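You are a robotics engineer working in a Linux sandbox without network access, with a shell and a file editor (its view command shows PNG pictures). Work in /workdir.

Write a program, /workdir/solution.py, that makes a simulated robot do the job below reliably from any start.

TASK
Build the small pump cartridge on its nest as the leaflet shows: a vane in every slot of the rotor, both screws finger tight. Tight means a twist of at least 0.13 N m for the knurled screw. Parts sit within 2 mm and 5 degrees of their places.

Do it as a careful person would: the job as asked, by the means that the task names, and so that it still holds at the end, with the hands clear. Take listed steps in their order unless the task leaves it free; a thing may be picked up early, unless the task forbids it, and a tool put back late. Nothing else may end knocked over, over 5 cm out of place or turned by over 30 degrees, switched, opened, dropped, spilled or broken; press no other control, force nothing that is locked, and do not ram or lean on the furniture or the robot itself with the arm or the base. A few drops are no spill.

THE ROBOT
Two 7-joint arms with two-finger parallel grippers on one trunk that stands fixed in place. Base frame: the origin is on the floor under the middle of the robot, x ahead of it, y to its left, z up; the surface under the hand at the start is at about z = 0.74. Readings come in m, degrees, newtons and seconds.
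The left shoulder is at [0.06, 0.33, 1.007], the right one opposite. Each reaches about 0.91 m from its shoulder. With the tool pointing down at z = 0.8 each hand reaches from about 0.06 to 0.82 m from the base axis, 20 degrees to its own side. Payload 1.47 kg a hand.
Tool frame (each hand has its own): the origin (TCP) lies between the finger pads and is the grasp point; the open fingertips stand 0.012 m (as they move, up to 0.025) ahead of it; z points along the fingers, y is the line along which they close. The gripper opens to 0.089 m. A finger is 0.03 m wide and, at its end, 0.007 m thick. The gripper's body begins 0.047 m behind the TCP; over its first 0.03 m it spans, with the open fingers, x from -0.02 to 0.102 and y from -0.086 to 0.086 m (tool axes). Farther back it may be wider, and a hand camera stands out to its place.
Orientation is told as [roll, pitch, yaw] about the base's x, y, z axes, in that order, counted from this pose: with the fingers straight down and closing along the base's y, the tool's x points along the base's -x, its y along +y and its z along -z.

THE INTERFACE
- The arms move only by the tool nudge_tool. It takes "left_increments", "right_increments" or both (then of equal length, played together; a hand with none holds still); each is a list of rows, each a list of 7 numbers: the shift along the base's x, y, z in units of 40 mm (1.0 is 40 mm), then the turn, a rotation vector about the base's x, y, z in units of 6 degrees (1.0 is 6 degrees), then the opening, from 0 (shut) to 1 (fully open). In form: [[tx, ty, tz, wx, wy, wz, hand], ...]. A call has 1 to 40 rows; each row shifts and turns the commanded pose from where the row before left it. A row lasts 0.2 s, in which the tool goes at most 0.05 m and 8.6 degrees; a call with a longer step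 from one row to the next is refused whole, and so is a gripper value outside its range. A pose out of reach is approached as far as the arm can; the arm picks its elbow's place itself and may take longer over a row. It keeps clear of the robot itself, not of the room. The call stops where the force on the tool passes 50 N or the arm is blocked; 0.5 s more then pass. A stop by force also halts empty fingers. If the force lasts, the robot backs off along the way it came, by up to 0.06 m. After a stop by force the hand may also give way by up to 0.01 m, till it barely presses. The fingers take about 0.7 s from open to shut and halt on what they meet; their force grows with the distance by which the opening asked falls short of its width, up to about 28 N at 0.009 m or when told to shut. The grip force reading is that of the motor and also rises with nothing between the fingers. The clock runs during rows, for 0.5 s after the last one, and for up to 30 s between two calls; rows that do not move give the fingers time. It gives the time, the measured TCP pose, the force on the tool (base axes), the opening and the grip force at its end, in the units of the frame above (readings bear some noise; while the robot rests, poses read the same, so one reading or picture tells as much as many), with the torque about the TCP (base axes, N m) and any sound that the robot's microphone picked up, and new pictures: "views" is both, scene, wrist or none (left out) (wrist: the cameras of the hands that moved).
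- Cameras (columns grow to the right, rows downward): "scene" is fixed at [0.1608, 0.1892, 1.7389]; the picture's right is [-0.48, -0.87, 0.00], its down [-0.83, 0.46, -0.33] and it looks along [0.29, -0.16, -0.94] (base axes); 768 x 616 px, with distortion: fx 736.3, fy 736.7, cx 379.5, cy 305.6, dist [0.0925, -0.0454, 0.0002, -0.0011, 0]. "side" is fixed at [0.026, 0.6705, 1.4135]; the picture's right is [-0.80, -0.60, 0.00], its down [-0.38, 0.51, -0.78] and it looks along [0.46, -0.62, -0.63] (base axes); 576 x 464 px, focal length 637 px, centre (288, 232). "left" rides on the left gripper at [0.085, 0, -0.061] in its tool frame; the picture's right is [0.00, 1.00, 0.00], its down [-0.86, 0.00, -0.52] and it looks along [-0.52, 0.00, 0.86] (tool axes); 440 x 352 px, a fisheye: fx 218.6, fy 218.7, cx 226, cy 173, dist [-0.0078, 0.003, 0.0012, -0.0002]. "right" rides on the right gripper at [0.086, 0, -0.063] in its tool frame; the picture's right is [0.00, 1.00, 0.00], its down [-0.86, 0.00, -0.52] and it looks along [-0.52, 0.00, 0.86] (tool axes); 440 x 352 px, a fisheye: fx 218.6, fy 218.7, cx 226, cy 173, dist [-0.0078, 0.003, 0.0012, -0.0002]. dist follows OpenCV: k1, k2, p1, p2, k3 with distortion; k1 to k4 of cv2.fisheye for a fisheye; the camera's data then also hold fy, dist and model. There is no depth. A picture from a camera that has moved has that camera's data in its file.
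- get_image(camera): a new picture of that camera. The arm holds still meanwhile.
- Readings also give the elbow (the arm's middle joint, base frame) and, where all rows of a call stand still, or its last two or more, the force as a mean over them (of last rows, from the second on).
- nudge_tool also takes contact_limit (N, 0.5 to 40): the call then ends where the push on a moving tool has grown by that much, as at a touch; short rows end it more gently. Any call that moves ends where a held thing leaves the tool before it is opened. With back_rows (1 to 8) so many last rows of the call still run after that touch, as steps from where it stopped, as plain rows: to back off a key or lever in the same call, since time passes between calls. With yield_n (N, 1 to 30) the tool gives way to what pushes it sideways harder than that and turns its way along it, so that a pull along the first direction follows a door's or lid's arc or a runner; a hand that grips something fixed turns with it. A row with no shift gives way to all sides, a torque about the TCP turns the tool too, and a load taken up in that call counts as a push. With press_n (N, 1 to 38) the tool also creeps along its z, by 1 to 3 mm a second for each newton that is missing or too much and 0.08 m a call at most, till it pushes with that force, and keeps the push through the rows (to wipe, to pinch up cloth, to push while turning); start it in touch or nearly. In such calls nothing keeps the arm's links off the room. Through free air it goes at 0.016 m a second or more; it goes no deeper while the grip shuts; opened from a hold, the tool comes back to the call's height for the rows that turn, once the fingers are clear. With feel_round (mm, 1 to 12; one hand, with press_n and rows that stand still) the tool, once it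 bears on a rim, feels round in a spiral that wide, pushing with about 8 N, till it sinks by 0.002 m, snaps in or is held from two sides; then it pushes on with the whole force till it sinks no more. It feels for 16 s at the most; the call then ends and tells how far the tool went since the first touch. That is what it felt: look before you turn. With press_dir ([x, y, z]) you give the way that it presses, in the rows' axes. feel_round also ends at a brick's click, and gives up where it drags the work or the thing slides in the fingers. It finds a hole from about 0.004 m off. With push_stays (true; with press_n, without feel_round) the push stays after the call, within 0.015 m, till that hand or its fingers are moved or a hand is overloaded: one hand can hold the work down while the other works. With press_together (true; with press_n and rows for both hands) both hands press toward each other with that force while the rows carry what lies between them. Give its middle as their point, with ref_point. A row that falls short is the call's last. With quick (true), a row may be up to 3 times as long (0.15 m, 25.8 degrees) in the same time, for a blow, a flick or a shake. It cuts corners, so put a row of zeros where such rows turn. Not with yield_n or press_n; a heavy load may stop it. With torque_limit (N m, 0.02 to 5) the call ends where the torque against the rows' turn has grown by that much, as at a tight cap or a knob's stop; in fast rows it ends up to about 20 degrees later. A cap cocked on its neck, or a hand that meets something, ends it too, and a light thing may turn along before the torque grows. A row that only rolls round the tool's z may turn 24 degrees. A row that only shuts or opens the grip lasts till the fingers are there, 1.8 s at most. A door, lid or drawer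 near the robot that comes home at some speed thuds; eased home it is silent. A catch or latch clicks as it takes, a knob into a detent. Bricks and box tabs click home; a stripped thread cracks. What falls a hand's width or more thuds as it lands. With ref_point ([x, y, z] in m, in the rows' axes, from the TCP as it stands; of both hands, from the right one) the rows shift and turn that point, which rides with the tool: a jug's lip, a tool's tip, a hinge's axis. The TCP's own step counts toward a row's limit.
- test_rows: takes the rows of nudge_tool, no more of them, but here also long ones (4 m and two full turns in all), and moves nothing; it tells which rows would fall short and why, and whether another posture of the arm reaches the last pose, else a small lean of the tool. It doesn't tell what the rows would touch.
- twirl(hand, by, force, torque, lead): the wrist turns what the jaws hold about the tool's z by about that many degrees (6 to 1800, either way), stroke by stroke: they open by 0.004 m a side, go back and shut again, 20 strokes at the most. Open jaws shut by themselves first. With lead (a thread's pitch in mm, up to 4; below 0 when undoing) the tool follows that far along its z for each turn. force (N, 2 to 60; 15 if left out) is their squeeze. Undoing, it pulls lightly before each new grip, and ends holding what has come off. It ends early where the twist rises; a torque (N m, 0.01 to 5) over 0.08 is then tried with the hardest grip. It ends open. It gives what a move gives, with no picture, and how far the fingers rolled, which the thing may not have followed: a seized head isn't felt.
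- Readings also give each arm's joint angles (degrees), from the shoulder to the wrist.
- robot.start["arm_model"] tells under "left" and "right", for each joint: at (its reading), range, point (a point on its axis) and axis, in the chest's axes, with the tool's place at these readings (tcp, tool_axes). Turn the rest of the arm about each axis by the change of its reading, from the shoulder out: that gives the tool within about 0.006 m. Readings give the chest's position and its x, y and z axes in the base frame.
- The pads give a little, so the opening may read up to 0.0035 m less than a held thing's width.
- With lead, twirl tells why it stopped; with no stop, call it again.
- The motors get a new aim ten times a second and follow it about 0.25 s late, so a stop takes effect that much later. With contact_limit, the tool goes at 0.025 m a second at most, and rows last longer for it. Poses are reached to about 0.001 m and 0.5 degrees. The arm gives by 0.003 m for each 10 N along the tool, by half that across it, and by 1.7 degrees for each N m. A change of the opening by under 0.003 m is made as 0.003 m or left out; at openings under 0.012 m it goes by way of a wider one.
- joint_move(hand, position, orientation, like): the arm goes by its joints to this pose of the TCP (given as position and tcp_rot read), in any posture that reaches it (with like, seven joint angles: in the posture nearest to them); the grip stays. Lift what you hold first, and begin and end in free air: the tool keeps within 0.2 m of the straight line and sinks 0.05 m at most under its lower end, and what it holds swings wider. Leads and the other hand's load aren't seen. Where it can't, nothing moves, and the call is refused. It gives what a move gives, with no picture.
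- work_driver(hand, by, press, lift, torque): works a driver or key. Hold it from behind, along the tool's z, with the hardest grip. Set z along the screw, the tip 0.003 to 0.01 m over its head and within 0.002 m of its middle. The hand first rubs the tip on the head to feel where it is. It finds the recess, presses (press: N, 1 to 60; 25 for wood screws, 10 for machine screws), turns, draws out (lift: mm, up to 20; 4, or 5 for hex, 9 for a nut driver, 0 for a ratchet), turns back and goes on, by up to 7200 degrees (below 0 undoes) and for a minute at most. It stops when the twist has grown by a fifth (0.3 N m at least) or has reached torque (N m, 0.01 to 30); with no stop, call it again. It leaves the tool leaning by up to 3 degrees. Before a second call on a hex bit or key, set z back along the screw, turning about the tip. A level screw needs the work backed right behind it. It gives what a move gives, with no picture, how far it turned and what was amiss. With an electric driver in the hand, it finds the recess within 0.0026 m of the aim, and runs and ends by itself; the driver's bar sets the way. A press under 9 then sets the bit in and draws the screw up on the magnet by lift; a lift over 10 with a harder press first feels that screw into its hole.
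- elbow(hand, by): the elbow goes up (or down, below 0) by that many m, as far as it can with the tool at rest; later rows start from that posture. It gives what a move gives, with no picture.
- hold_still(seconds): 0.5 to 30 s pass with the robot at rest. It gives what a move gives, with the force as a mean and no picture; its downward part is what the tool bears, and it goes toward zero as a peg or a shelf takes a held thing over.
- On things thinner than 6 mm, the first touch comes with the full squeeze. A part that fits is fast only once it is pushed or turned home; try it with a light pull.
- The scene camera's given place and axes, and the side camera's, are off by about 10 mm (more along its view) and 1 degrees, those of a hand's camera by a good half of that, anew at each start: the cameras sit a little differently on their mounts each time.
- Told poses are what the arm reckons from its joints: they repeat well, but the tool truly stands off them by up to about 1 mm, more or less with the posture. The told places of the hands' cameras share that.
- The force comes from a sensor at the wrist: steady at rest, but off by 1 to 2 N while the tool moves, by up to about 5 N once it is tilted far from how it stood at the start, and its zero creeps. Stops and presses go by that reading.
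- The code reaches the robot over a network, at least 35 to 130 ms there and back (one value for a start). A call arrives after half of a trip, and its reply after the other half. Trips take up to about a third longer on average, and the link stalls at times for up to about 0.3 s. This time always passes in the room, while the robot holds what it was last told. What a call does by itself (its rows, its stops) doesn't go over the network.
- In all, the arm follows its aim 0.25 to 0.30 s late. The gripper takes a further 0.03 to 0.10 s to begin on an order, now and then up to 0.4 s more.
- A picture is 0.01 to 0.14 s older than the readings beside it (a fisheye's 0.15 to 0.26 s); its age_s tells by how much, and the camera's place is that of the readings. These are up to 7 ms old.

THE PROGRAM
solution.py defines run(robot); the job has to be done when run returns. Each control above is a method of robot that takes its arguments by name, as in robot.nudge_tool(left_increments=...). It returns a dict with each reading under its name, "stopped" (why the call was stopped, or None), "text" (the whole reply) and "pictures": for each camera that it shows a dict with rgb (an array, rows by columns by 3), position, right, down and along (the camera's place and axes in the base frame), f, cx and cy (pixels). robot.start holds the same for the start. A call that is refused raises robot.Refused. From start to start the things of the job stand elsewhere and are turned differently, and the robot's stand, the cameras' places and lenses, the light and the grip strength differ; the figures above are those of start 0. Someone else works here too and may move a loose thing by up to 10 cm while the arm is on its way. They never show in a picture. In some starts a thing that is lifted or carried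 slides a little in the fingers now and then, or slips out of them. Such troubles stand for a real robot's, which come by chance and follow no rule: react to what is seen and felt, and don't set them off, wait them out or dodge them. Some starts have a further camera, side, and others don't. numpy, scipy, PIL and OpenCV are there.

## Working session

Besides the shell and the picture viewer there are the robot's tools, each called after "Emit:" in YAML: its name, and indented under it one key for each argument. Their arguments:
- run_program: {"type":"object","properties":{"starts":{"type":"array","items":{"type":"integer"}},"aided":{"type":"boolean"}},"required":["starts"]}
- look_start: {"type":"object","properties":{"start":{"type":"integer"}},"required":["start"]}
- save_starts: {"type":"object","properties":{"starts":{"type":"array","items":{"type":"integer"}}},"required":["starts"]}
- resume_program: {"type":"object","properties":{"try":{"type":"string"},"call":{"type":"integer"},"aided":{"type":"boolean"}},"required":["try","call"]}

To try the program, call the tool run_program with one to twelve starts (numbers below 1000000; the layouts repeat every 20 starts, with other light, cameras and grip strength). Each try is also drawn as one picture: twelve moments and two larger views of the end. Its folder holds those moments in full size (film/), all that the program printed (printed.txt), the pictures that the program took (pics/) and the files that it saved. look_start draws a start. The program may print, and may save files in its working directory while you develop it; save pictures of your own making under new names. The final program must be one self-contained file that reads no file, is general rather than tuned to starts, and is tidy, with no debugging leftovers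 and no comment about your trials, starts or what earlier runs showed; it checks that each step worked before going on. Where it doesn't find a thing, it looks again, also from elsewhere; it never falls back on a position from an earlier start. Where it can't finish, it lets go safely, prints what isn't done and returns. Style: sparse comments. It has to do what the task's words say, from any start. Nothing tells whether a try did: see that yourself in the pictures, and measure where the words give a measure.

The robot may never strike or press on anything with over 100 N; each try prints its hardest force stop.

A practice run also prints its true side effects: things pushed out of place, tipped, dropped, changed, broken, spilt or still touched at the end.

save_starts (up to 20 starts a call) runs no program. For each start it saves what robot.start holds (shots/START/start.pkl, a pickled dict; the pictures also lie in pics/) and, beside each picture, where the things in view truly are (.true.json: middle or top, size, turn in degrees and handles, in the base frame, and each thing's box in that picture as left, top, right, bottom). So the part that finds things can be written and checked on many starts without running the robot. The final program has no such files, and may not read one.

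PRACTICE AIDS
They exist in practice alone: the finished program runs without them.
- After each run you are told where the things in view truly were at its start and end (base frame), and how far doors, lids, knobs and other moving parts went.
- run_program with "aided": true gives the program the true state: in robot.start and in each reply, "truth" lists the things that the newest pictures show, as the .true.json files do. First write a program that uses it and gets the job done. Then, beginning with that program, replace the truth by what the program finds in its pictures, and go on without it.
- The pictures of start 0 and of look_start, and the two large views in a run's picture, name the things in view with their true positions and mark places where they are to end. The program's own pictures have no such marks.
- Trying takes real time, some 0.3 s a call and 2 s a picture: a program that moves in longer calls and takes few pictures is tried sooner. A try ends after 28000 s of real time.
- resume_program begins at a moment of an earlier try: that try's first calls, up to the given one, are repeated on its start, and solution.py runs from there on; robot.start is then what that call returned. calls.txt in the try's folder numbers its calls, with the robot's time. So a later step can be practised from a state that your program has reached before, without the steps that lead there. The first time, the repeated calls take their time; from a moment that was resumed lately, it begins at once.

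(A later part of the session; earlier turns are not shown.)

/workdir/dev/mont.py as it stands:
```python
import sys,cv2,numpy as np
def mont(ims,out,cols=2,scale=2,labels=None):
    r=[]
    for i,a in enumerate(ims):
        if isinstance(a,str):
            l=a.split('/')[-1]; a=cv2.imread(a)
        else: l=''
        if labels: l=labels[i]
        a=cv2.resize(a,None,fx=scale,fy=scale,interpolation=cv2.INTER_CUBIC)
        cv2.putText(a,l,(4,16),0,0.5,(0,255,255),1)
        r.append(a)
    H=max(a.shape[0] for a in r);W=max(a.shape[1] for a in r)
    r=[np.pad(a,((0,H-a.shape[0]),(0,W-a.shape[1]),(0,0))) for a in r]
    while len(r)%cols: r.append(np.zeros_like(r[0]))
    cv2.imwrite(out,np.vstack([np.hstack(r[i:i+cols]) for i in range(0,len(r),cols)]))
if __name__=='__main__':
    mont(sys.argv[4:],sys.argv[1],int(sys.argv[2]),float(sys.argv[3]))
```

```bash
cd /workdir; cat dev/sheet.py dev/slides.py dev/logs.py dev/lib.py; ls runs/009_start0 | head; ls runs/009_start0/film | head -20
```

```text
from logs import *
# usage: sheet.py run out cols scale [crop x0 y0 x1 y1] calls...
run,out,cols,scale=sys.argv[1:5]; rest=sys.argv[5:]; box=None
if rest and rest[0]=='crop': box=list(map(int,rest[1:5])); rest=rest[5:]
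L=load(run); calls=[]
for a in rest:
    if '-' in a: lo,hi=map(int,a.split('-')); calls+=[i for i in range(lo,min(hi+1,len(L)))]
    else: calls.append(int(a))
ims=[];lab=[]
for i in calls:
    for c in L[i][2]['pictures']:
        a=np.ascontiguousarray(pic(L[i][2],c)['rgb'][...,::-1])
        if box and c in('left','right'): a=a[box[1]:box[3],box[0]:box[2]]
        elif c=='scene': a=cv2.resize(a,(440,352),interpolation=cv2.INTER_AREA)
        ims.append(a);lab.append(f'{i} {c}')
mont(ims,out,int(cols),float(scale),lab)
from logs import *
for run in sys.argv[1:]:
    L=load(run); print('==',run); prev={}; 
    for i,(n,kw,r) in enumerate(L):
        if 'left_position' not in r or not r.get('truth'): continue
        for s in('left','right'):
            h=pose_of(r,s); w=r[s+'_gripper_width']*1000
            if r.get('stopped') and 'as was asked' not in r['stopped'] and s+'_increments' in kw: print(i,r['time'],s,'STOP',r['stopped'][:60],h[:3,3])
            if r[s+'_gripper_force']>12 and w>2:
                c=[(np.linalg.norm(apply(inverse(h),np.array(t['centre'])*1000)-(0,0,-30)),k) for k,t in enumerate(r['truth'])]
                d,k=min(c); t=r['truth'][k]
                if d>40: continue
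                q=np.r_[apply(inverse(h),np.array(t['centre'])*1000),t['tilt'],wrap(t['yaw']-yaw_of(h))]
                if s not in prev: prev[s]=q; t0=r['time']; 
                elif np.abs(q-prev[s])[:4].max()>1.9 or (abs(wrap(q[4]-prev[s][4]))>2.5 and 'dowel' not in t['name']):
                    print(i,r['time'],round(r['time']-t0,1),s,t['name'],prev[s],'->',q,'z',h[2,3]); prev[s]=q
            else: prev.pop(s,None)
from lib import *
np.set_printoptions(suppress=True, linewidth=200, precision=2)
def load(run):
    L=pickle.load(open(f'/workdir/runs/{run}/log.pkl','rb'))
    return L
def pic(rep,c):
    p=dict(rep['pictures'][c]); p['rgb']=cv2.imdecode(np.frombuffer(p['rgb'],np.uint8),1); return p
def pose_of(rep,side):
    return frame(1000*np.array(rep[side+'_position']),Rotation.from_euler('xyz',rep[side+'_tcp_rot'],degrees=True).as_matrix())
import glob,pickle,json,time,sys
exec(compile(''.join(open(f).read() for f in sorted(glob.glob('/workdir/src/[a-y]_*.py'))),'src','exec'))
from mont import mont
def truth(i):
    th={}
    for f in sorted(glob.glob(f'/workdir/shots/{i}/pics/*.true.json')):
        for t in json.load(open(f))['things']: th[(t['name'],tuple(t['centre']))]=t
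    out={}
    for t in th.values(): out.setdefault(t['name'].split()[-1],[]).append(np.r_[np.array(t['centre'])*1000,t['yaw']])
    return out
calls.txt
film
film.png
log.pkl
pics
printed.txt
solution.py
00_0s.png
01_38s.png
02_86s.png
03_146s.png
04_211s.png
05_298s.png
06_459s.png
07_629s.png
08_821s.png
09_962s.png
10_1174s.png
11_1412s.png
```

```bash
cd /workdir/dev; python3 sheet.py 009_start0 ../v/a.png 3 1.4 120-164; python3 slides.py 009_start0 009_start7 009_start14 009_start15 | cut -c1-200 | head -80
```

```text
== 009_start0
106 228.4 7.1 left small cam ring [-0.04 -0.79 -4.5   0.   99.7 ] -> [  0.15  -0.47  -4.01   2.   100.2 ] z 856.0
112 240.7 19.4 left outlet plate [  0.15  -0.47  -4.01   2.   100.2 ] -> [ -0.36  -0.98 -26.3    0.   -80.3 ] z 796.3
130 269.9 10.0 left slotted rotor [ -0.18   0.54 -20.4    0.   -53.8 ] -> [  0.17   1.09 -20.1    4.   -53.6 ] z 835.0999999999999
134 274.0 14.1 left slotted rotor [  0.17   1.09 -20.1    4.   -53.6 ] -> [ -0.14  -0.01 -20.61   1.   -53.1 ] z 838.6
144 287.8 27.9 left slotted rotor [ -0.14  -0.01 -20.61   1.   -53.1 ] -> [ -0.7    0.78 -20.3    4.   -53.1 ] z 835.3000000000001
150 295.2 35.3 left slotted rotor [ -0.7    0.78 -20.3    4.   -53.1 ] -> [  0.13   0.07 -20.18   0.   -53.1 ] z 839.0
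156 303.0 43.1 left slotted rotor [  0.13   0.07 -20.18   0.   -53.1 ] -> [  0.24   0.13 -19.99   2.   -53.1 ] z 835.8
498 781.5 7.9 left small vane [  8.25  -0.75 -22.5    0.     0.2 ] -> [  1.04  -0.3  -35.8   90.    55.7 ] z 841.8
502 786.9 13.3 left small vane [  1.04  -0.3  -35.8   90.    55.7 ] -> [  7.23  -1.07 -22.7    0.    -0.3 ] z 853.7
504 789.0 15.4 left small vane [  7.23  -1.07 -22.7    0.    -0.3 ] -> [  2.3   -0.64 -36.    90.    55.7 ] z 842.0
515 802.5 28.9 left small vane [  2.3   -0.64 -36.    90.    55.7 ] -> [  8.02  -0.61 -22.9    0.    -0.3 ] z 852.9
517 804.5 30.9 left small vane [  8.02  -0.61 -22.9    0.    -0.3 ] -> [  1.57  -0.53 -35.7   90.    55.7 ] z 841.7
521 809.9 36.3 left small vane [  1.57  -0.53 -35.7   90.    55.7 ] -> [  7.89  -1.31 -22.5    0.    -0.3 ] z 853.5
523 811.9 38.3 left small vane [  7.89  -1.31 -22.5    0.    -0.3 ] -> [  2.11  -0.27 -35.6   90.    55.2 ] z 841.6
532 822.6 49.0 left small vane [  2.11  -0.27 -35.6   90.    55.2 ] -> [  7.89  -0.78 -22.4    0.     0.2 ] z 853.4000000000001
588 908.6 8.1 left small vane [  -8.1     0.48  -26.54    1.   -179.3 ] -> [  -7.38   -0.44  -28.71    0.   -179.6 ] z 855.6
628 964.6 8.3 left inlet cover [ -1.12  -0.27 -24.6    0.   100.3 ] -> [ -1.46   0.8  -24.99   4.   100.  ] z 868.0
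== 009_start7
100 229.8 8.0 left small cam ring [  0.49  -0.51  -5.1    0.   129.9 ] -> [ -0.08   0.56  -7.2    1.   126.  ] z 843.1999999999999
107 242.1 20.3 left outlet plate [ -0.08   0.56  -7.2    1.   126.  ] -> [  0.14   0.77 -29.51   0.   130.  ] z 799.5
128 270.9 13.1 left small cam ring [   1.02   -0.34  -21.1     0.   -162.3 ] -> [  0.31  -0.76 -36.8    0.    13.2 ] z 828.8
== 009_start14
134 261.9 16.8 left outlet plate [ -0.31   0.08  -5.     0.   109.5 ] -> [ -1.35  -0.51 -27.11   0.   110.2 ] z 797.1
152 296.1 9.2 right small cam ring [  0.34   1.05 -20.6    0.    18.  ] -> [  0.18   1.47 -39.19   0.   -90.2 ] z 831.2
153 297.5 10.6 right small cam ring [  0.18   1.47 -39.19   0.   -90.2 ] -> [ -0.01   1.68 -34.69   0.   -90.2 ] z 826.7
411 667.4 18.0 right inlet cover [  0.15  -0.84 -24.6    0.    90.1 ] -> [  0.37  -0.4  -24.9    5.    89.9 ] z 849.9
417 674.6 25.2 right inlet cover [  0.37  -0.4  -24.9    5.    89.9 ] -> [ -0.02  -1.15 -24.42   3.    90.5 ] z 863.4
478 767.0 4.9 right inlet cover [-35.19  -5.1  -46.83   9.   141.5 ] -> [-34.69  -4.41 -43.82   9.   141.5 ] z 867.9
480 770.4 8.3 right inlet cover [-34.69  -4.41 -43.82   9.   141.5 ] -> [-34.67  -4.54 -41.62   9.   141.5 ] z 865.7
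482 773.8 11.7 right inlet cover [-34.67  -4.54 -41.62   9.   141.5 ] -> [-35.09  -4.58 -39.72   9.   141.5 ] z 863.8000000000001
== 009_start15
112 232.6 16.7 left outlet plate [   1.71    0.02   -5.8     0.   -120.3 ] -> [   1.41    1.02  -27.78    0.   -120.5 ] z 797.8
128 255.4 11.0 left small cam ring [  0.66   0.6  -20.6    0.   126.  ] -> [  0.89   0.78 -35.39   0.   -90.  ] z 827.4
480 750.1 14.9 left inlet cover [  0.58  -0.79 -25.1    0.   -90.6 ] -> [  0.28  -0.63 -25.21   2.   -89.8 ] z 845.1999999999999
```

View /workdir/v/a.png

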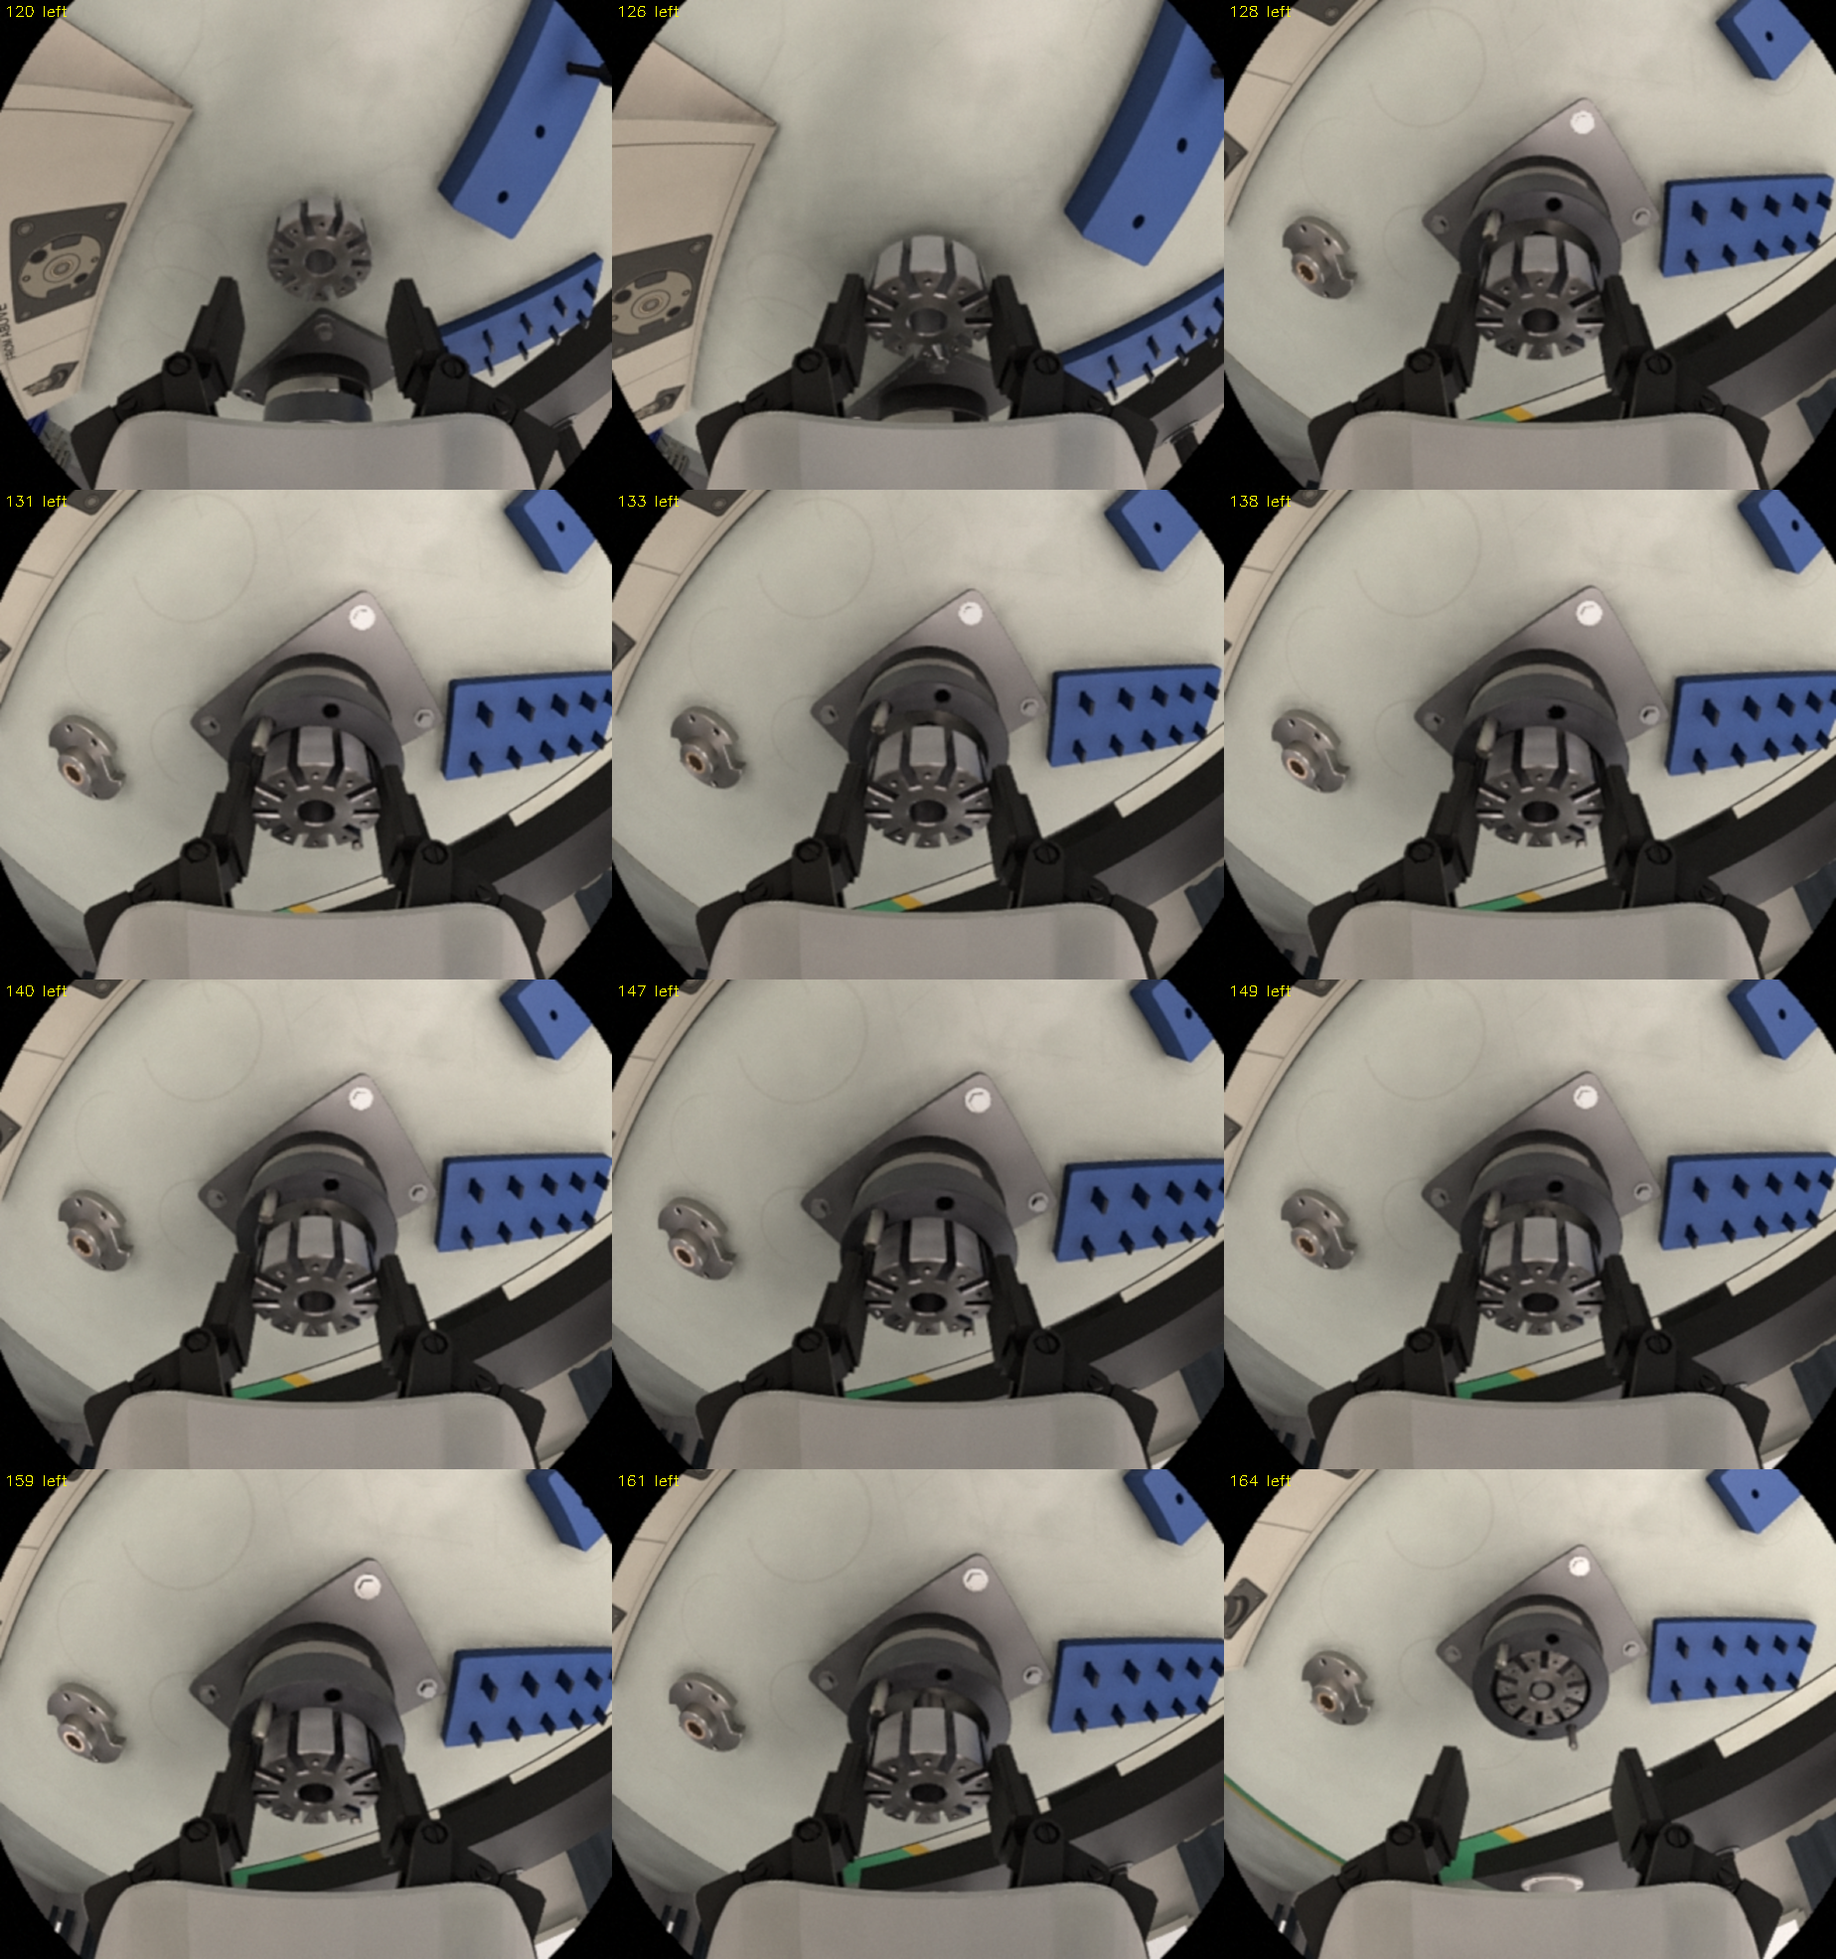

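```bash
cd /workdir; grep -v '^\s*$' runs/009_start14/printed.txt | grep -v ' nest \| spot \| lift ' | cut -c1-250 | tail -n +4
```

```text
  40 held plate 0.75 [ 0.36  0.21 -0.21  0.03 -0.34  0.04]
  42 held plate 0.6 [-0.45 -0.02 -0.09  0.08  0.83 -0.26]
  44 over [ 0.02  0.06 47.12 -0.03 -0.03 -0.31] [ 0.1  0.2 -4.9]
  45 in [-0.08 -0.14 40.02 -0.03 -0.03 -0.31] [-0.1  0.3 -4.7]
  46 down [-0.28 -0.13  0.03 -0.01  0.19 -0.33] [ 0.1  0.5 -1.8] 83.2
  50 placed plate 0.63 [ 0.17 -0.35  0.01  0.   -0.   -0.32]
  50 truth [('plate', [0.65, -0.05, 0.77], -90.0, 0, [0.759, 0.78])]
  53 inspect pin tray [0.92, 0.39, 0.47] [ 2.93  4.34  0.    0.    0.   -0.41]
  53 plan dowel ('right', 5.8, 170, 0, 0, 20.0, 11.6, 323, 304)
  59 grip 6.0 [-0.1 -0.1  0.1] [-0.6   1.33 -0.34  0.1   0.1  -0.04]
  67 over [ 0.36  0.05 12.29  0.02  0.1  -0.06] [-0.2 -0.3  0.1]
  68 in [ 0.53  1.02  7.3   0.43  0.13 -0.16] [ 1.9 -1.   3.3]
  69 down [ 0.22  0.53 -0.1   0.33  0.14 -0.06] [ 2.6 -0.4  2.9] 6.0
  73 placed dowel 0.57 [ 0.22  0.65 -0.   -0.    0.   -0.  ]
  73 plate 0.69 [-0.48  0.05 18.91  0.   -0.    0.59]
  73 truth [('dowel', [0.685, -0.049, 0.797], -88.0, 0, [0.771, 0.824])]
  73 plan dowel ('right', 5.6, 180, 0, 0, 14.5, 11.9, 310, 296)
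  79 grip 6.0 [-0.5  0.   0.1] [-0.48 -0.16  0.17 -0.    0.1   0.15]
  84 over [ 0.24  0.3  11.08  0.1  -0.    0.28] [-0.1 -0.1  0.2]
  85    push [-0.29  0.77  3.08] [-0.5  0.2  0.3] [ 0.01 -0.02  0.01]
  86    push [-0.03  0.44  3.28] [-0.6  0.   0.6] [0.04 0.01 0.01]
  87    push [-0.16  0.64  3.08] [-0.5  0.   0.4] [ 0.03 -0.03  0.02]
  87 in [-0.67 -0.2   7.08  0.1  -0.    0.28] [-0.6 -0.1  0.6]
  87 down [-0.67 -0.2   7.08  0.1  -0.    0.28] [-0.6 -0.1  0.6] 6.0
  95 over [-0.23  0.5  10.79  0.1  -0.   -0.13] [-0.2  0.   0.4]
  96    push [0.1  0.33 3.39] [-0.3 -0.1  0.3] [0.02 0.03 0.01]
  97    push [0.04 0.34 3.19] [ 0.  -0.1  0.3] [0.02 0.03 0.02]
  98    push [0.04 0.35 3.19] [-0.5  0.3  0.5] [-0.01  0.02  0.02]
  98 in [-0.42  0.01  7.19  0.    0.1  -0.13] [-0.7  0.3  0.9]
  98 down [-0.42  0.01  7.19  0.    0.1  -0.13] [-0.7  0.3  0.9] 6.0
 105 over [-0.45  0.02 11.69  0.1  -0.   -0.13] [ 0.  -0.1  0.2]
 106    push [-0.17  0.35  2.59] [-0.5 -0.1  0.3] [ 0.01 -0.07  0.01]
 106 in [-0.35 -0.17  6.59  0.   -0.   -0.13] [-0.5 -0.2  0.5]
 106 down [-0.35 -0.17  6.59  0.   -0.   -0.13] [-0.5 -0.2  0.5] 6.0
 110 over [ 0.09  0.2  11.39  0.1  -0.   -0.24] [-0.2 -0.2  0.3]
 111    push [-0.29  0.41  3.19] [-0.5  0.   0.2] [ 0.02 -0.01  0.01]
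 112    push [0.17 0.01 3.49] [-0.5  0.1  0.1] [ 0.02 -0.03  0.01]
 113    push [-0.17  0.3   3.19] [-0.1  0.2  0. ] [0.   0.02 0.01]
 113 in [-0.4  -0.37  7.19 -0.1   0.1   0.26] [-0.3  0.   0.3]
 113 down [-0.4  -0.37  7.19 -0.1   0.1   0.26] [-0.3  0.   0.3] 6.0
 119 placed dowel 0.55 [-0.48 -0.47  0.    0.   -0.    0.  ]
 119 plate 0.66 [ 1.05  0.5  18.92 -0.   -0.    0.63]
 119 truth [('dowel', [0.614, -0.05, 0.797], -93.0, 0, [0.771, 0.824])]
 119 plan ring ('left', 11.5, 70, 0, 0, 9.0, 8.9, 186, 193)
 126 grip 83.2 [1.1 0.5 0.6] [ 0.91  0.18 -0.3  -0.    0.    0.14]
 128 held ring 0.36 [-0.3   0.13  0.39 -0.03 -0.08 -0.13]
 130 held ring 0.7 [-0.78  0.06  1.44 -0.01 -0.74 -0.15]
 132 over [-0.35  0.04 45.66  0.22 -0.09  0.14] [ 0.4  0.3 -4.8]
 133 in [-0.26 -0.29 38.67  0.13 -0.06  0.14] [ 0.6  0.5 -4.7]
 134    push [0.43 0.02 3.57] [ 3.1 -1.7  1.1] [-0.04  0.03 -0.01]
 135    push [ 0.15 -0.17  3.57] [-0.2 -0.5  3.6] [0.11 0.   0.01]
 136    push [0.08 0.29 3.57] [ 2.5 -2.6  3.2] [ 0.08  0.   -0.02]
 136 down [ 0.01 -0.38  1.57  0.16  0.04  0.14] [ 3.1 -2.1 -1.5] 83.2
 140 placed ring 0.62 [-0.16  0.66  0.   -0.   -0.    0.03]
 140 truth [('plate', [0.65, -0.049, 0.77], -90.0, 0, [0.759, 0.78]), ('ring', [0.649, -0.049, 0.792], -90.0, 0, [0.78, 0.804])]
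 140 plan rotor ('right', 8.3, -18, 0, 0, 20.0, 6.0, 35, 26)
 146 grip 53.2 [-0.5  0.   0.6] [-0.67  0.   -0.15 -0.2  -0.3   0.1 ]
 148 held rotor 0.78 [ 0.68  0.01 -0.12  0.02 -0.46 -0.24]
 150 held rotor 0.77 [ 0.28 -0.01 -0.21  0.01 -0.13 -0.02]
 151 over [-0.1   0.02 25.04 -0.14  0.15 -0.04] [-0.5 -0.4 -2.3]
 152 in [ 0.22  0.34 18.24 -0.14  0.15 -0.04] [-0.2 -0.1 -2.7]
 153 down [ 0.29  0.06 13.75 -0.07  0.03 -0.04] [ 0.   0.  -1.1] 53.199999999999996
 157 placed rotor 0.89 [-0.42  0.29  0.   -0.   -0.   -1.76]
 157 truth [('plate', [0.65, -0.049, 0.77], -90.0, 0, [0.759, 0.78]), ('ring', [0.65, -0.05, 0.792], -90.0, 0, [0.78, 0.804]), ('rotor', [0.65, -0.05, 0.792], 16.0, 0, [0.78, 0.804])]
 159 inspect vane tray [1.0, 0.5, 0.5] [-1.16 -1.55 -0.01  0.    0.    0.38]
 159 plan vane ('right', 10.6, 180, 0, 0, 7.3, 5.2, 163, 115)
 167 grip 3.6 [-0.3  0.   0.2] [-0.64 -0.   -0.5  -0.1  -0.    0.18]
 172 over [ 0.18  0.26 25.84 -0.   -0.1   0.01] [-0.2 -0.1  0.5]
 173    push [0.14 0.13 3.04] [-0.3  0.1 -0.3] [-0.01 -0.03  0.01]
 174 in [ 0.3  -0.23 19.04 -0.   -0.1   0.01] [-0.5  0.   0.3]
 175 down [ 0.5  -0.23 14.74 -0.   -0.1   0.01] [-0.4 -0.1  0.4] 3.6
 179 placed vane 0.86 [ 0.26  0.62 -0.   -0.    0.   -0.08]
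 179 truth [('vane', [0.649, -0.072, 0.792], 88.0, 0, [0.78, 0.804])]
 179 plan vane ('right', 10.6, 180, 0, 0, 7.3, 4.6, 167, 152)
 186 grip 3.6 [-0.5  0.2  0.3] [-0.76 -0.08  0.03 -0.1   0.1  -0.1 ]
 191 over [ 0.25 -0.02 25.62 -0.   -0.   -0.04] [-0.3 -0.2 -0.2]
 192 in [ 0.34 -0.38 18.62 -0.   -0.1  -0.04] [ 0.  -0.3  0.2]
 193 down [-0.07 -0.19 14.22 -0.   -0.1  -0.04] [-0.2 -0.2 -0.1] 3.6
 197 placed vane 0.82 [ 0.32  0.36 -0.   -0.    0.   -0.01]
 197 truth [('vane', [0.636, -0.067, 0.792], 52.0, 0, [0.78, 0.804])]
 197 plan vane ('right', 10.7, 180, 0, 0, 7.3, 5.2, 171, 154)
 202 grip 3.6 [-0.7 -0.1  0. ] [-0.38  0.38  0.15  0.   -0.    0.12]
 207 over [-0.14 -0.35 26.41  0.    0.2  -0.05] [-0.5  0.3  0.3]
 208 in [ 0.07  0.2  18.91  0.    0.2  -0.05] [-0.8  0.8  0.6]
 209 down [ 0.29  0.24 14.71  0.    0.2  -0.05] [-0.6  0.7  0.7] 3.6
 213 placed vane 0.5 [-0.26  0.03  0.   -0.   -0.    0.  ]
 213 truth [('vane', [0.663, -0.033, 0.792], 53.0, 0, [0.78, 0.804])]
 213 plan vane ('right', 10.9, 180, 0, 0, 7.3, 5.2, 175, 119)
 218 grip 3.6 [-0.3 -0.2 -0.1] [ 0.13 -0.16 -0.14 -0.2   0.1   0.13]
 229 over [ 0.36  0.39 26.29  0.1  -0.    0.24] [-0.2 -0.2 -0.2]
 230 in [ 0.38 -0.01 19.09  0.1  -0.    0.14] [-0.1  0.1 -0.2]
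 231 down [ 0.38 -0.01 14.29  0.1  -0.    0.14] [-0.5 -0.2  0.1] 3.6
 235 placed vane 0.95 [ 0.7  -0.6  -0.    0.    0.   -0.33]
 235 truth [('vane', [0.65, -0.028, 0.792], 87.0, 0, [0.78, 0.804])]
 235 plan vane ('right', 10.9, 180, 0, 0, 7.3, 5.2, 180, 263)
 244 grip 3.6 [-0.3  0.2  0.2] [-0.46  0.03 -0.33  0.1  -0.2  -0.16]
 255 over [-0.57 -0.13 27.19 -0.1   0.    0.06] [-0.4 -0.3  0.3]
 256 in [ 0.19  0.45 18.99 -0.1   0.    0.06] [-0.6  0.1  0.1]
 257 down [ 0.24  0.53 14.59 -0.1   0.    0.06] [-0.4  0.1  0.5] 3.6
 261 placed vane 0.73 [ 0.21  0.02 -0.   -0.    0.   -0.01]
 261 truth [('vane', [0.638, -0.032, 0.792], -57.0, 0, [0.78, 0.804])]
 261 plan vane ('right', 11.0, 180, 0, 0, 7.3, 5.2, 164, 80)
 268 grip 3.6 [-0.4 -0.4  0.4] [-0.52 -0.64 -0.62  0.1  -0.2   0.03]
 275 over [-0.25  0.09 25.68 -0.   -0.   -0.12] [-0.2 -0.3  0. ]
 276    push [0.17 0.64 3.28] [-0.3  0.4  0.1] [ 0.01 -0.05 -0.01]
 277 in [-0.34 -1.1  19.58 -0.   -0.2  -0.12] [-2.4  1.1  0.8]
 278 down [-0.15 -0.91 15.18 -0.   -0.1  -0.12] [-1.1  0.4  0.4] 3.6
 282 placed vane 0.86 [-0.51  0.5   0.   -0.   -0.   -0.16]
 282 truth [('vane', [0.663, -0.068, 0.792], 124.0, 0, [0.78, 0.804])]
 282 plan vane ('right', 16.2, 180, 7.5, 0, 7.3, 2.5, 168, 189)
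 287 grip 3.6 [-0.5  0.7  0.2] [-0.12  0.19  1.    0.1   0.2  -0.26]
 296 over [-0.29  0.46 26.65  0.1   0.1  -0.38] [-0.4 -0.3  0. ]
 297 in [ 0.4  -0.06 19.75  0.1   0.1  -0.38] [-0.8  0.4 -0.1]
 298 down [ 0.46 -0.04 15.16  0.1  -0.   -0.28] [-0.5 -0.1 -0.3] 3.6
 302 placed vane 0.64 [ 0.06  0.11 -0.   -0.   -0.    0.07]
 302 truth [('vane', [0.672, -0.044, 0.792], 17.0, 0, [0.78, 0.804])]
 302 plan vane ('right', 18.7, 180, 7.5, 0, 7.3, 2.0, 172, 224)
 307 grip 3.6 [-0.5  0.  -0.1] [ 0.19  0.68 -0.29 -0.2  -0.2  -0.04]
 312 over [-0.03 -0.07 26.63  0.    0.   -0.07] [-0.7 -0.2  0. ]
 313    push [-0.25 -0.04  3.43] [0. 0. 0.] [ 0.02 -0.08  0.01]
 314 in [-0.2   0.41 19.73  0.    0.   -0.07] [-1.  -0.2  0. ]
 315 down [-0.33  0.47 15.33  0.    0.   -0.07] [-0.4 -0.1  0.1] 3.6
 319 placed vane 0.5 [ 0.31 -0.16 -0.    0.    0.   -0.14]
 319 truth [('vane', [0.67, -0.057, 0.792], -21.0, 0, [0.78, 0.804])]
 319 plan vane ('right', 23.6, 180, -7.5, 0, 7.3, 1.3, 176, 189)
 324 grip 3.6 [-0.7  0.   0.3] [-0.9   0.13  0.02 -0.1   0.1   0.09]
 329 over [ 0.25 -0.1  25.73 -0.1   0.1   0.1 ] [-0.5 -0.3  0.1]
 330    push [0.01 0.06 3.92] [-0.3  0.3  0. ] [-0.03 -0.05 -0.01]
 331    push [0.24 0.23 3.92] [ 0.2  0.2 -0.2] [ 0.01 -0.04  0.  ]
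 332    push [0.22 0.2  3.82] [-0.4  0.3  0.1] [ 0.   -0.07  0.  ]
 332 in [ 0.15  0.12 22.85 -0.1   0.2   0.1 ] [-0.9  0.   0.2]
 332 down [ 0.15  0.12 22.85 -0.1   0.2   0.1 ] [-0.9  0.   0.2] 3.6
 342 over [ 0.4  -0.41 26.43 -0.1   0.1   0.08] [-0.7 -0.2  0. ]
 343    push [ 0.44 -0.2   3.81] [-0.1  0.3  0.5] [ 0.01 -0.06  0.  ]
 344    push [ 0.45 -0.23  3.71] [0.1 0.2 0.5] [ 0.02 -0.04  0.01]
 345    push [ 0.34 -0.16  3.71] [0.  0.1 0.6] [ 0.02 -0.05  0.01]
 345 in [ 0.24 -0.26 22.73 -0.1   0.1   0.08] [-0.7 -0.1  0.6]
 345 down [ 0.24 -0.26 22.73 -0.1   0.1   0.08] [-0.7 -0.1  0.6] 3.6
 355 over [ 0.26  0.69 27.02 -0.1   0.1   0.08] [-0.7 -0.4 -0.1]
 356    push [0.49 0.22 3.91] [-0.1  0.3  0.5] [ 0.07 -0.07  0.  ]
 357    push [ 0.81 -0.02  4.21] [-0.3  0.7  0.8] [-0.01 -0.06  0.  ]
 358    push [ 0.84 -0.3   4.21] [-0.4  0.7  0.4] [ 0.01 -0.09  0.  ]
 358 in [ 0.65 -0.47 23.22 -0.1   0.1   0.08] [-1.1  0.3  0.3]
 358 down [ 0.65 -0.47 23.22 -0.1   0.1   0.08] [-1.1  0.3  0.3] 3.6
 368 over [ 0.72 -0.16 26.22 -0.1   0.1   0.07] [-0.6  0.  -0.1]
 369    push [ 0.78 -0.07  4.11] [-0.4 -0.1  0.7] [ 0.01 -0.12  0.01]
 370    push [0.62 0.04 3.91] [-0.5 -0.1  0.8] [ 0.04 -0.11  0.  ]
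 371    push [0.58 0.06 3.81] [-0.2  0.2  0.9] [-0.01 -0.07  0.  ]
 371 in [ 0.41 -0.17 22.82 -0.1   0.1   0.07] [-0.8  0.2  0.8]
 371 down [ 0.41 -0.17 22.82 -0.1   0.1   0.07] [-0.8  0.2  0.8] 3.6
 377 placed vane 0.77 [ 0.4   0.49 -0.   -0.    0.    0.09]
 377 truth [('vane', [0.625, -0.058, 0.808], 8.0, 56, [0.797, 0.819])]
 377 plan vane ('right', 31.2, 180, -7.5, -6, 5.1, 1.4, 179, 226)
 382 grip 3.6 [-0.6 -0.2 -0.1] [-0.32  0.41  0.16 -0.22 -0.2  -0.18]
 387 over [ 0.19  0.19 26.   -0.    0.    0.16] [-0.6 -0.2 -0.1]
 388 in [ 0.06  0.32 18.72 -0.1   0.1   0.17] [-2.4  0.4 -0.3]
 389 down [-0.11  1.17 15.62 -0.    0.1   0.16] [-3.9  0.7  1.1] 3.6
 393 placed vane 0.64 [-0.09 -0.6   0.    0.    0.    0.14]
 393 truth [('vane', [0.63, -0.044, 0.792], -18.0, 0, [0.78, 0.804])]
 393 plan cover ('right', 5.0, 90, 0, 0, 20.0, 20.0, 180, 205)
 398 grip 37.6 [-0.5 -0.7  0.4] [-0.07  0.14 -0.22 -0.   -0.   -0.09]
 400 held cover 0.73 [ 0.6   0.25 -0.49  0.02  0.31  0.78]
 402 held cover 0.6 [-1.25 -0.09  1.1   0.04 -0.19 -0.45]
 409 over [-0.5   0.17 22.04  0.18  0.06 -0.19] [-0.6 -0.1 -5.4]
 410 in [-0.3   0.33 14.84  0.28  0.06 -0.19] [-1.3 -0.5 -3.5]
 411    push [ 0.95 -0.56 10.85] [1.8 0.2 0.2] [ 0.04 -0.06  0.01]
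 412    push [ 0.74 -0.49 10.75] [1.8 0.  0.1] [ 0.02 -0.11  0.02]
 413    push [ 0.42 -0.49 10.75] [1.8 0.2 0.8] [-0.01 -0.1   0.02]
 413 down [-0.57 -0.73  8.74  0.19  0.16 -0.09] [ 0.5 -0.3 -2.7] 37.6
 416 held cover 0.7 [ 0.43  0.08 -0.73  0.01 -2.24 -0.33]
 417 over [-0.22  0.2  21.64  0.03 -0.03  0.  ] [-0.7 -0.2 -5.2]
 418 in [-0.43 -0.2  14.54  0.03 -0.03 -0.1 ] [-0.8 -0.3 -5.1]
 419    push [ 0.12 -0.64 11.14] [ 0.1 -0.2  1.6] [-0.01  0.01  0.01]
 420    push [ 0.11 -0.72 11.04] [-0.2 -0.2  1.6] [ 0.01 -0.02  0.01]
 421    push [-0.07 -0.79 11.04] [0.2 0.  2. ] [-0.01  0.01  0.01]
 421 down [-0.89  0.24  9.04  0.23  0.07 -0.1 ] [-0.6 -0.3 -3.1] 37.6
 424 held cover 0.62 [ 0.18 -0.02 -0.25  0.05 -1.17  0.31]
 431 over [-0.62 -0.23 22.1  -0.3  -0.06  0.22] [-0.8 -0.2 -5.4]
 432 in [-0.18 -0.47 14.6  -0.2   0.03  0.31] [-1.1 -0.6 -5.4]
 433    push [-0.26  0.13 12.4 ] [-0.1  0.   1.2] [ 0.    0.   -0.01]
 434    push [-0.25 -0.07 11.4 ] [0.5 0.  1.2] [ 0.02 -0.01 -0.01]
 435    push [-0.21  0.03 11.4 ] [-0.1 -0.1  1.1] [ 0.02 -0.03 -0.01]
 436    push [-0.1   0.15 11.4 ] [-0.1 -0.3  1.1] [ 0.05 -0.01  0.  ]
 436 down [0.05 0.12 9.39 0.1  0.13 0.21] [-1.2 -0.9 -4.3] 37.6
 439 held cover 0.61 [ 0.05 -0.01 -0.17  0.03 -0.35 -0.03]
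 442 over [ 0.09 -0.46 21.93 -0.16  0.17  0.12] [-0.3 -0.3 -5. ]
 443 in [-0.4   0.34 14.63 -0.16  0.17  0.12] [-0.5 -0.3 -5.6]
 444    push [-0.04 -0.5  11.43] [-0.3 -0.4  2. ] [ 0.07 -0.03  0.  ]
 445    push [-0.01 -0.55 11.43] [0.  0.1 2.1] [ 0.    0.01 -0.01]
 446    push [-0.11 -0.76 11.43] [0.  0.  2.3] [-0.01  0.04 -0.01]
 446 down [-0.91  0.11  9.43 -0.06  0.17  0.12] [-0.5 -0.3 -3.3] 37.6
 452 placed cover 0.43 [ 0.57 -0.28  0.    0.    0.   -1.06]
 452 truth [('plate', [0.65, -0.05, 0.77], -90.0, 0, [0.759, 0.78]), ('ring', [0.65, -0.05, 0.792], -89.0, 0, [0.78, 0.804]), ('rotor', [0.65, -0.05, 0.792], 18.0, 0, [0.78, 0.804]), ('cover', [0.652, -0.049, 0.823], -89.0, 9, [0.802, 0.844])]
 452 plan screw ('right', 12.9, 190, 0, 0, 15.2, 2.2, 297, 259)
 457 grip 17.5 [-0.3 -0.2  0.9] [-0.37 -0.06  0.    0.1  -0.1  -0.17]
 464 over [ 0.62  0.28 38.22  0.17 -0.38  0.14] [ 1.9 -0.8  0.3]
 465 in [ 0.69  0.24 32.42  0.07 -0.39  0.14] [ 0.8 -1.5  1.2]
 466    push [ 0.52 -0.28 26.52] [-0.1  1.  -0.6] [-0.08 -0.04  0.01]
 467    push [ 0.33 -0.5  25.52] [-0.2  1.1 -0.5] [-0.01 -0.04 -0.01]
 468    push [ 0.46 -0.43 24.22] [-0.8  1.1 -0.5] [ 0.   -0.09  0.  ]
 469    push [ 0.45 -0.76 23.62] [-0.5  0.6 -0.5] [ 0.06 -0.05  0.01]
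 470    push [ 0.41 -0.73 21.32] [ 0.   1.4 -0.8] [-0.03 -0.06  0.  ]
 471    push [ 0.81 -1.   19.92] [-0.1  1.1 -0.7] [-0.04 -0.03  0.  ]
 472    push [ 0.82 -1.13 18.22] [ 0.6  0.8 -2. ] [-0.03 -0.09  0.01]
 473    push [ 0.55 -1.13 16.42] [ 0.   0.5 -1.2] [ 0.01 -0.06  0.01]
 474    push [ 0.55 -1.09 14.32] [ 0.9  0.5 -2.4] [ 0.02 -0.02  0.02]
 475    push [ 0.54 -1.25 13.02] [ 0.   0.6 -1.2] [ 0.   -0.08  0.  ]
 476    push [ 0.34 -1.22 11.82] [ 0.7  0.8 -1.6] [-0.03  0.03  0.01]
 477    push [ 0.26 -1.22 11.42] [-0.1  0.6 -0.7] [-0.07 -0.02  0.  ]
 478    push [ 0.37 -1.39 10.02] [-0.1  0.7 -1.5] [-0.07 -0.08  0.01]
 479    push [ 0.28 -1.37  9.32] [ 0.   0.5 -0.4] [-0.08 -0.06  0.01]
 480    push [ 0.28 -1.63  7.82] [ 0.1  0.  -1.4] [ 0.04 -0.1   0.01]
 481    push [ 0.17 -1.53  7.32] [-0.2  0.1 -0.4] [-0.01 -0.09  0.01]
 482    push [-0.   -1.35  5.92] [ 0.2  0.4 -0.6] [-0.07 -0.04  0.01]
 483    push [ 0.17 -1.29  5.02] [ 0.1  0.4 -0.2] [-0.06 -0.04  0.01]
 484 down [-0.08 -0.07  7.02 -0.08 -0.11  0.04] [-0.5 -3.   6.4] 17.5
 488 placed screw 0.48 [ 0.81  0.82 -0.   -0.    0.    0.  ]
 488 truth []
 492 [626.4 -25.8 866.6] 27.599999999999998 None 0]]
fingers rolled: 1070.0
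strokes: 7
 494 [626.6 -25.6 868.5] 27.2 None 0]]
fingers rolled: 1080.0
strokes: 7
 496 [627.8 -25.2 871.3] 26.4 None 0]]
fingers rolled: 1080.0
strokes: 7
 499 plan screw ('right', 12.4, 230, 0, 0, 20.0, 2.2, 254, 243)
 510 grip 17.5 [-0.2 -0.8  0.5] [-0.31  0.26  0.71  0.1  -0.1   0.2 ]
 518 over [ 0.07  0.14 39.11 -0.08  0.06  0.15] [-0.1  0.   0.4]
 519 in [-0.15  0.44 31.71 -0.    0.    0.15] [0.9 0.4 0.1]
 520 down [ 0.06  0.82  6.61 -0.01  0.14  0.15] [0.4 0.2 4.1] 17.5
 524 placed screw 0.39 [-0.49 -1.    0.    0.   -0.    0.  ]
 524 truth []
 528    STOP the twist at the wrist rose to the torque asked for
 528 [674.9 -76.1 863.7] 26.4 the twist at the wrist rose to the torque asked for 0]]
fingers rolled: 314.0
strokes: 4
stopped: the twist at the wrist rose to the torque asked for
 530    STOP the twist at the wrist rose to the torque asked for
 530 [676.1 -76.5 864.3] 27.599999999999998 the twist at the wrist rose to the torque asked for 0]]
fingers rolled: 80.0
strokes: 5
stopped: the twist at the wrist rose to the torque asked for
 532    STOP the twist at the wrist rose to the torque asked for
 532 [675.2 -77.1 864.1] 27.2 the twist at the wrist rose to the torque asked for 0]]
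fingers rolled: 23.0
strokes: 2
stopped: the twist at the wrist rose to the torque asked for
 535 
real 1204 cpu 34
```

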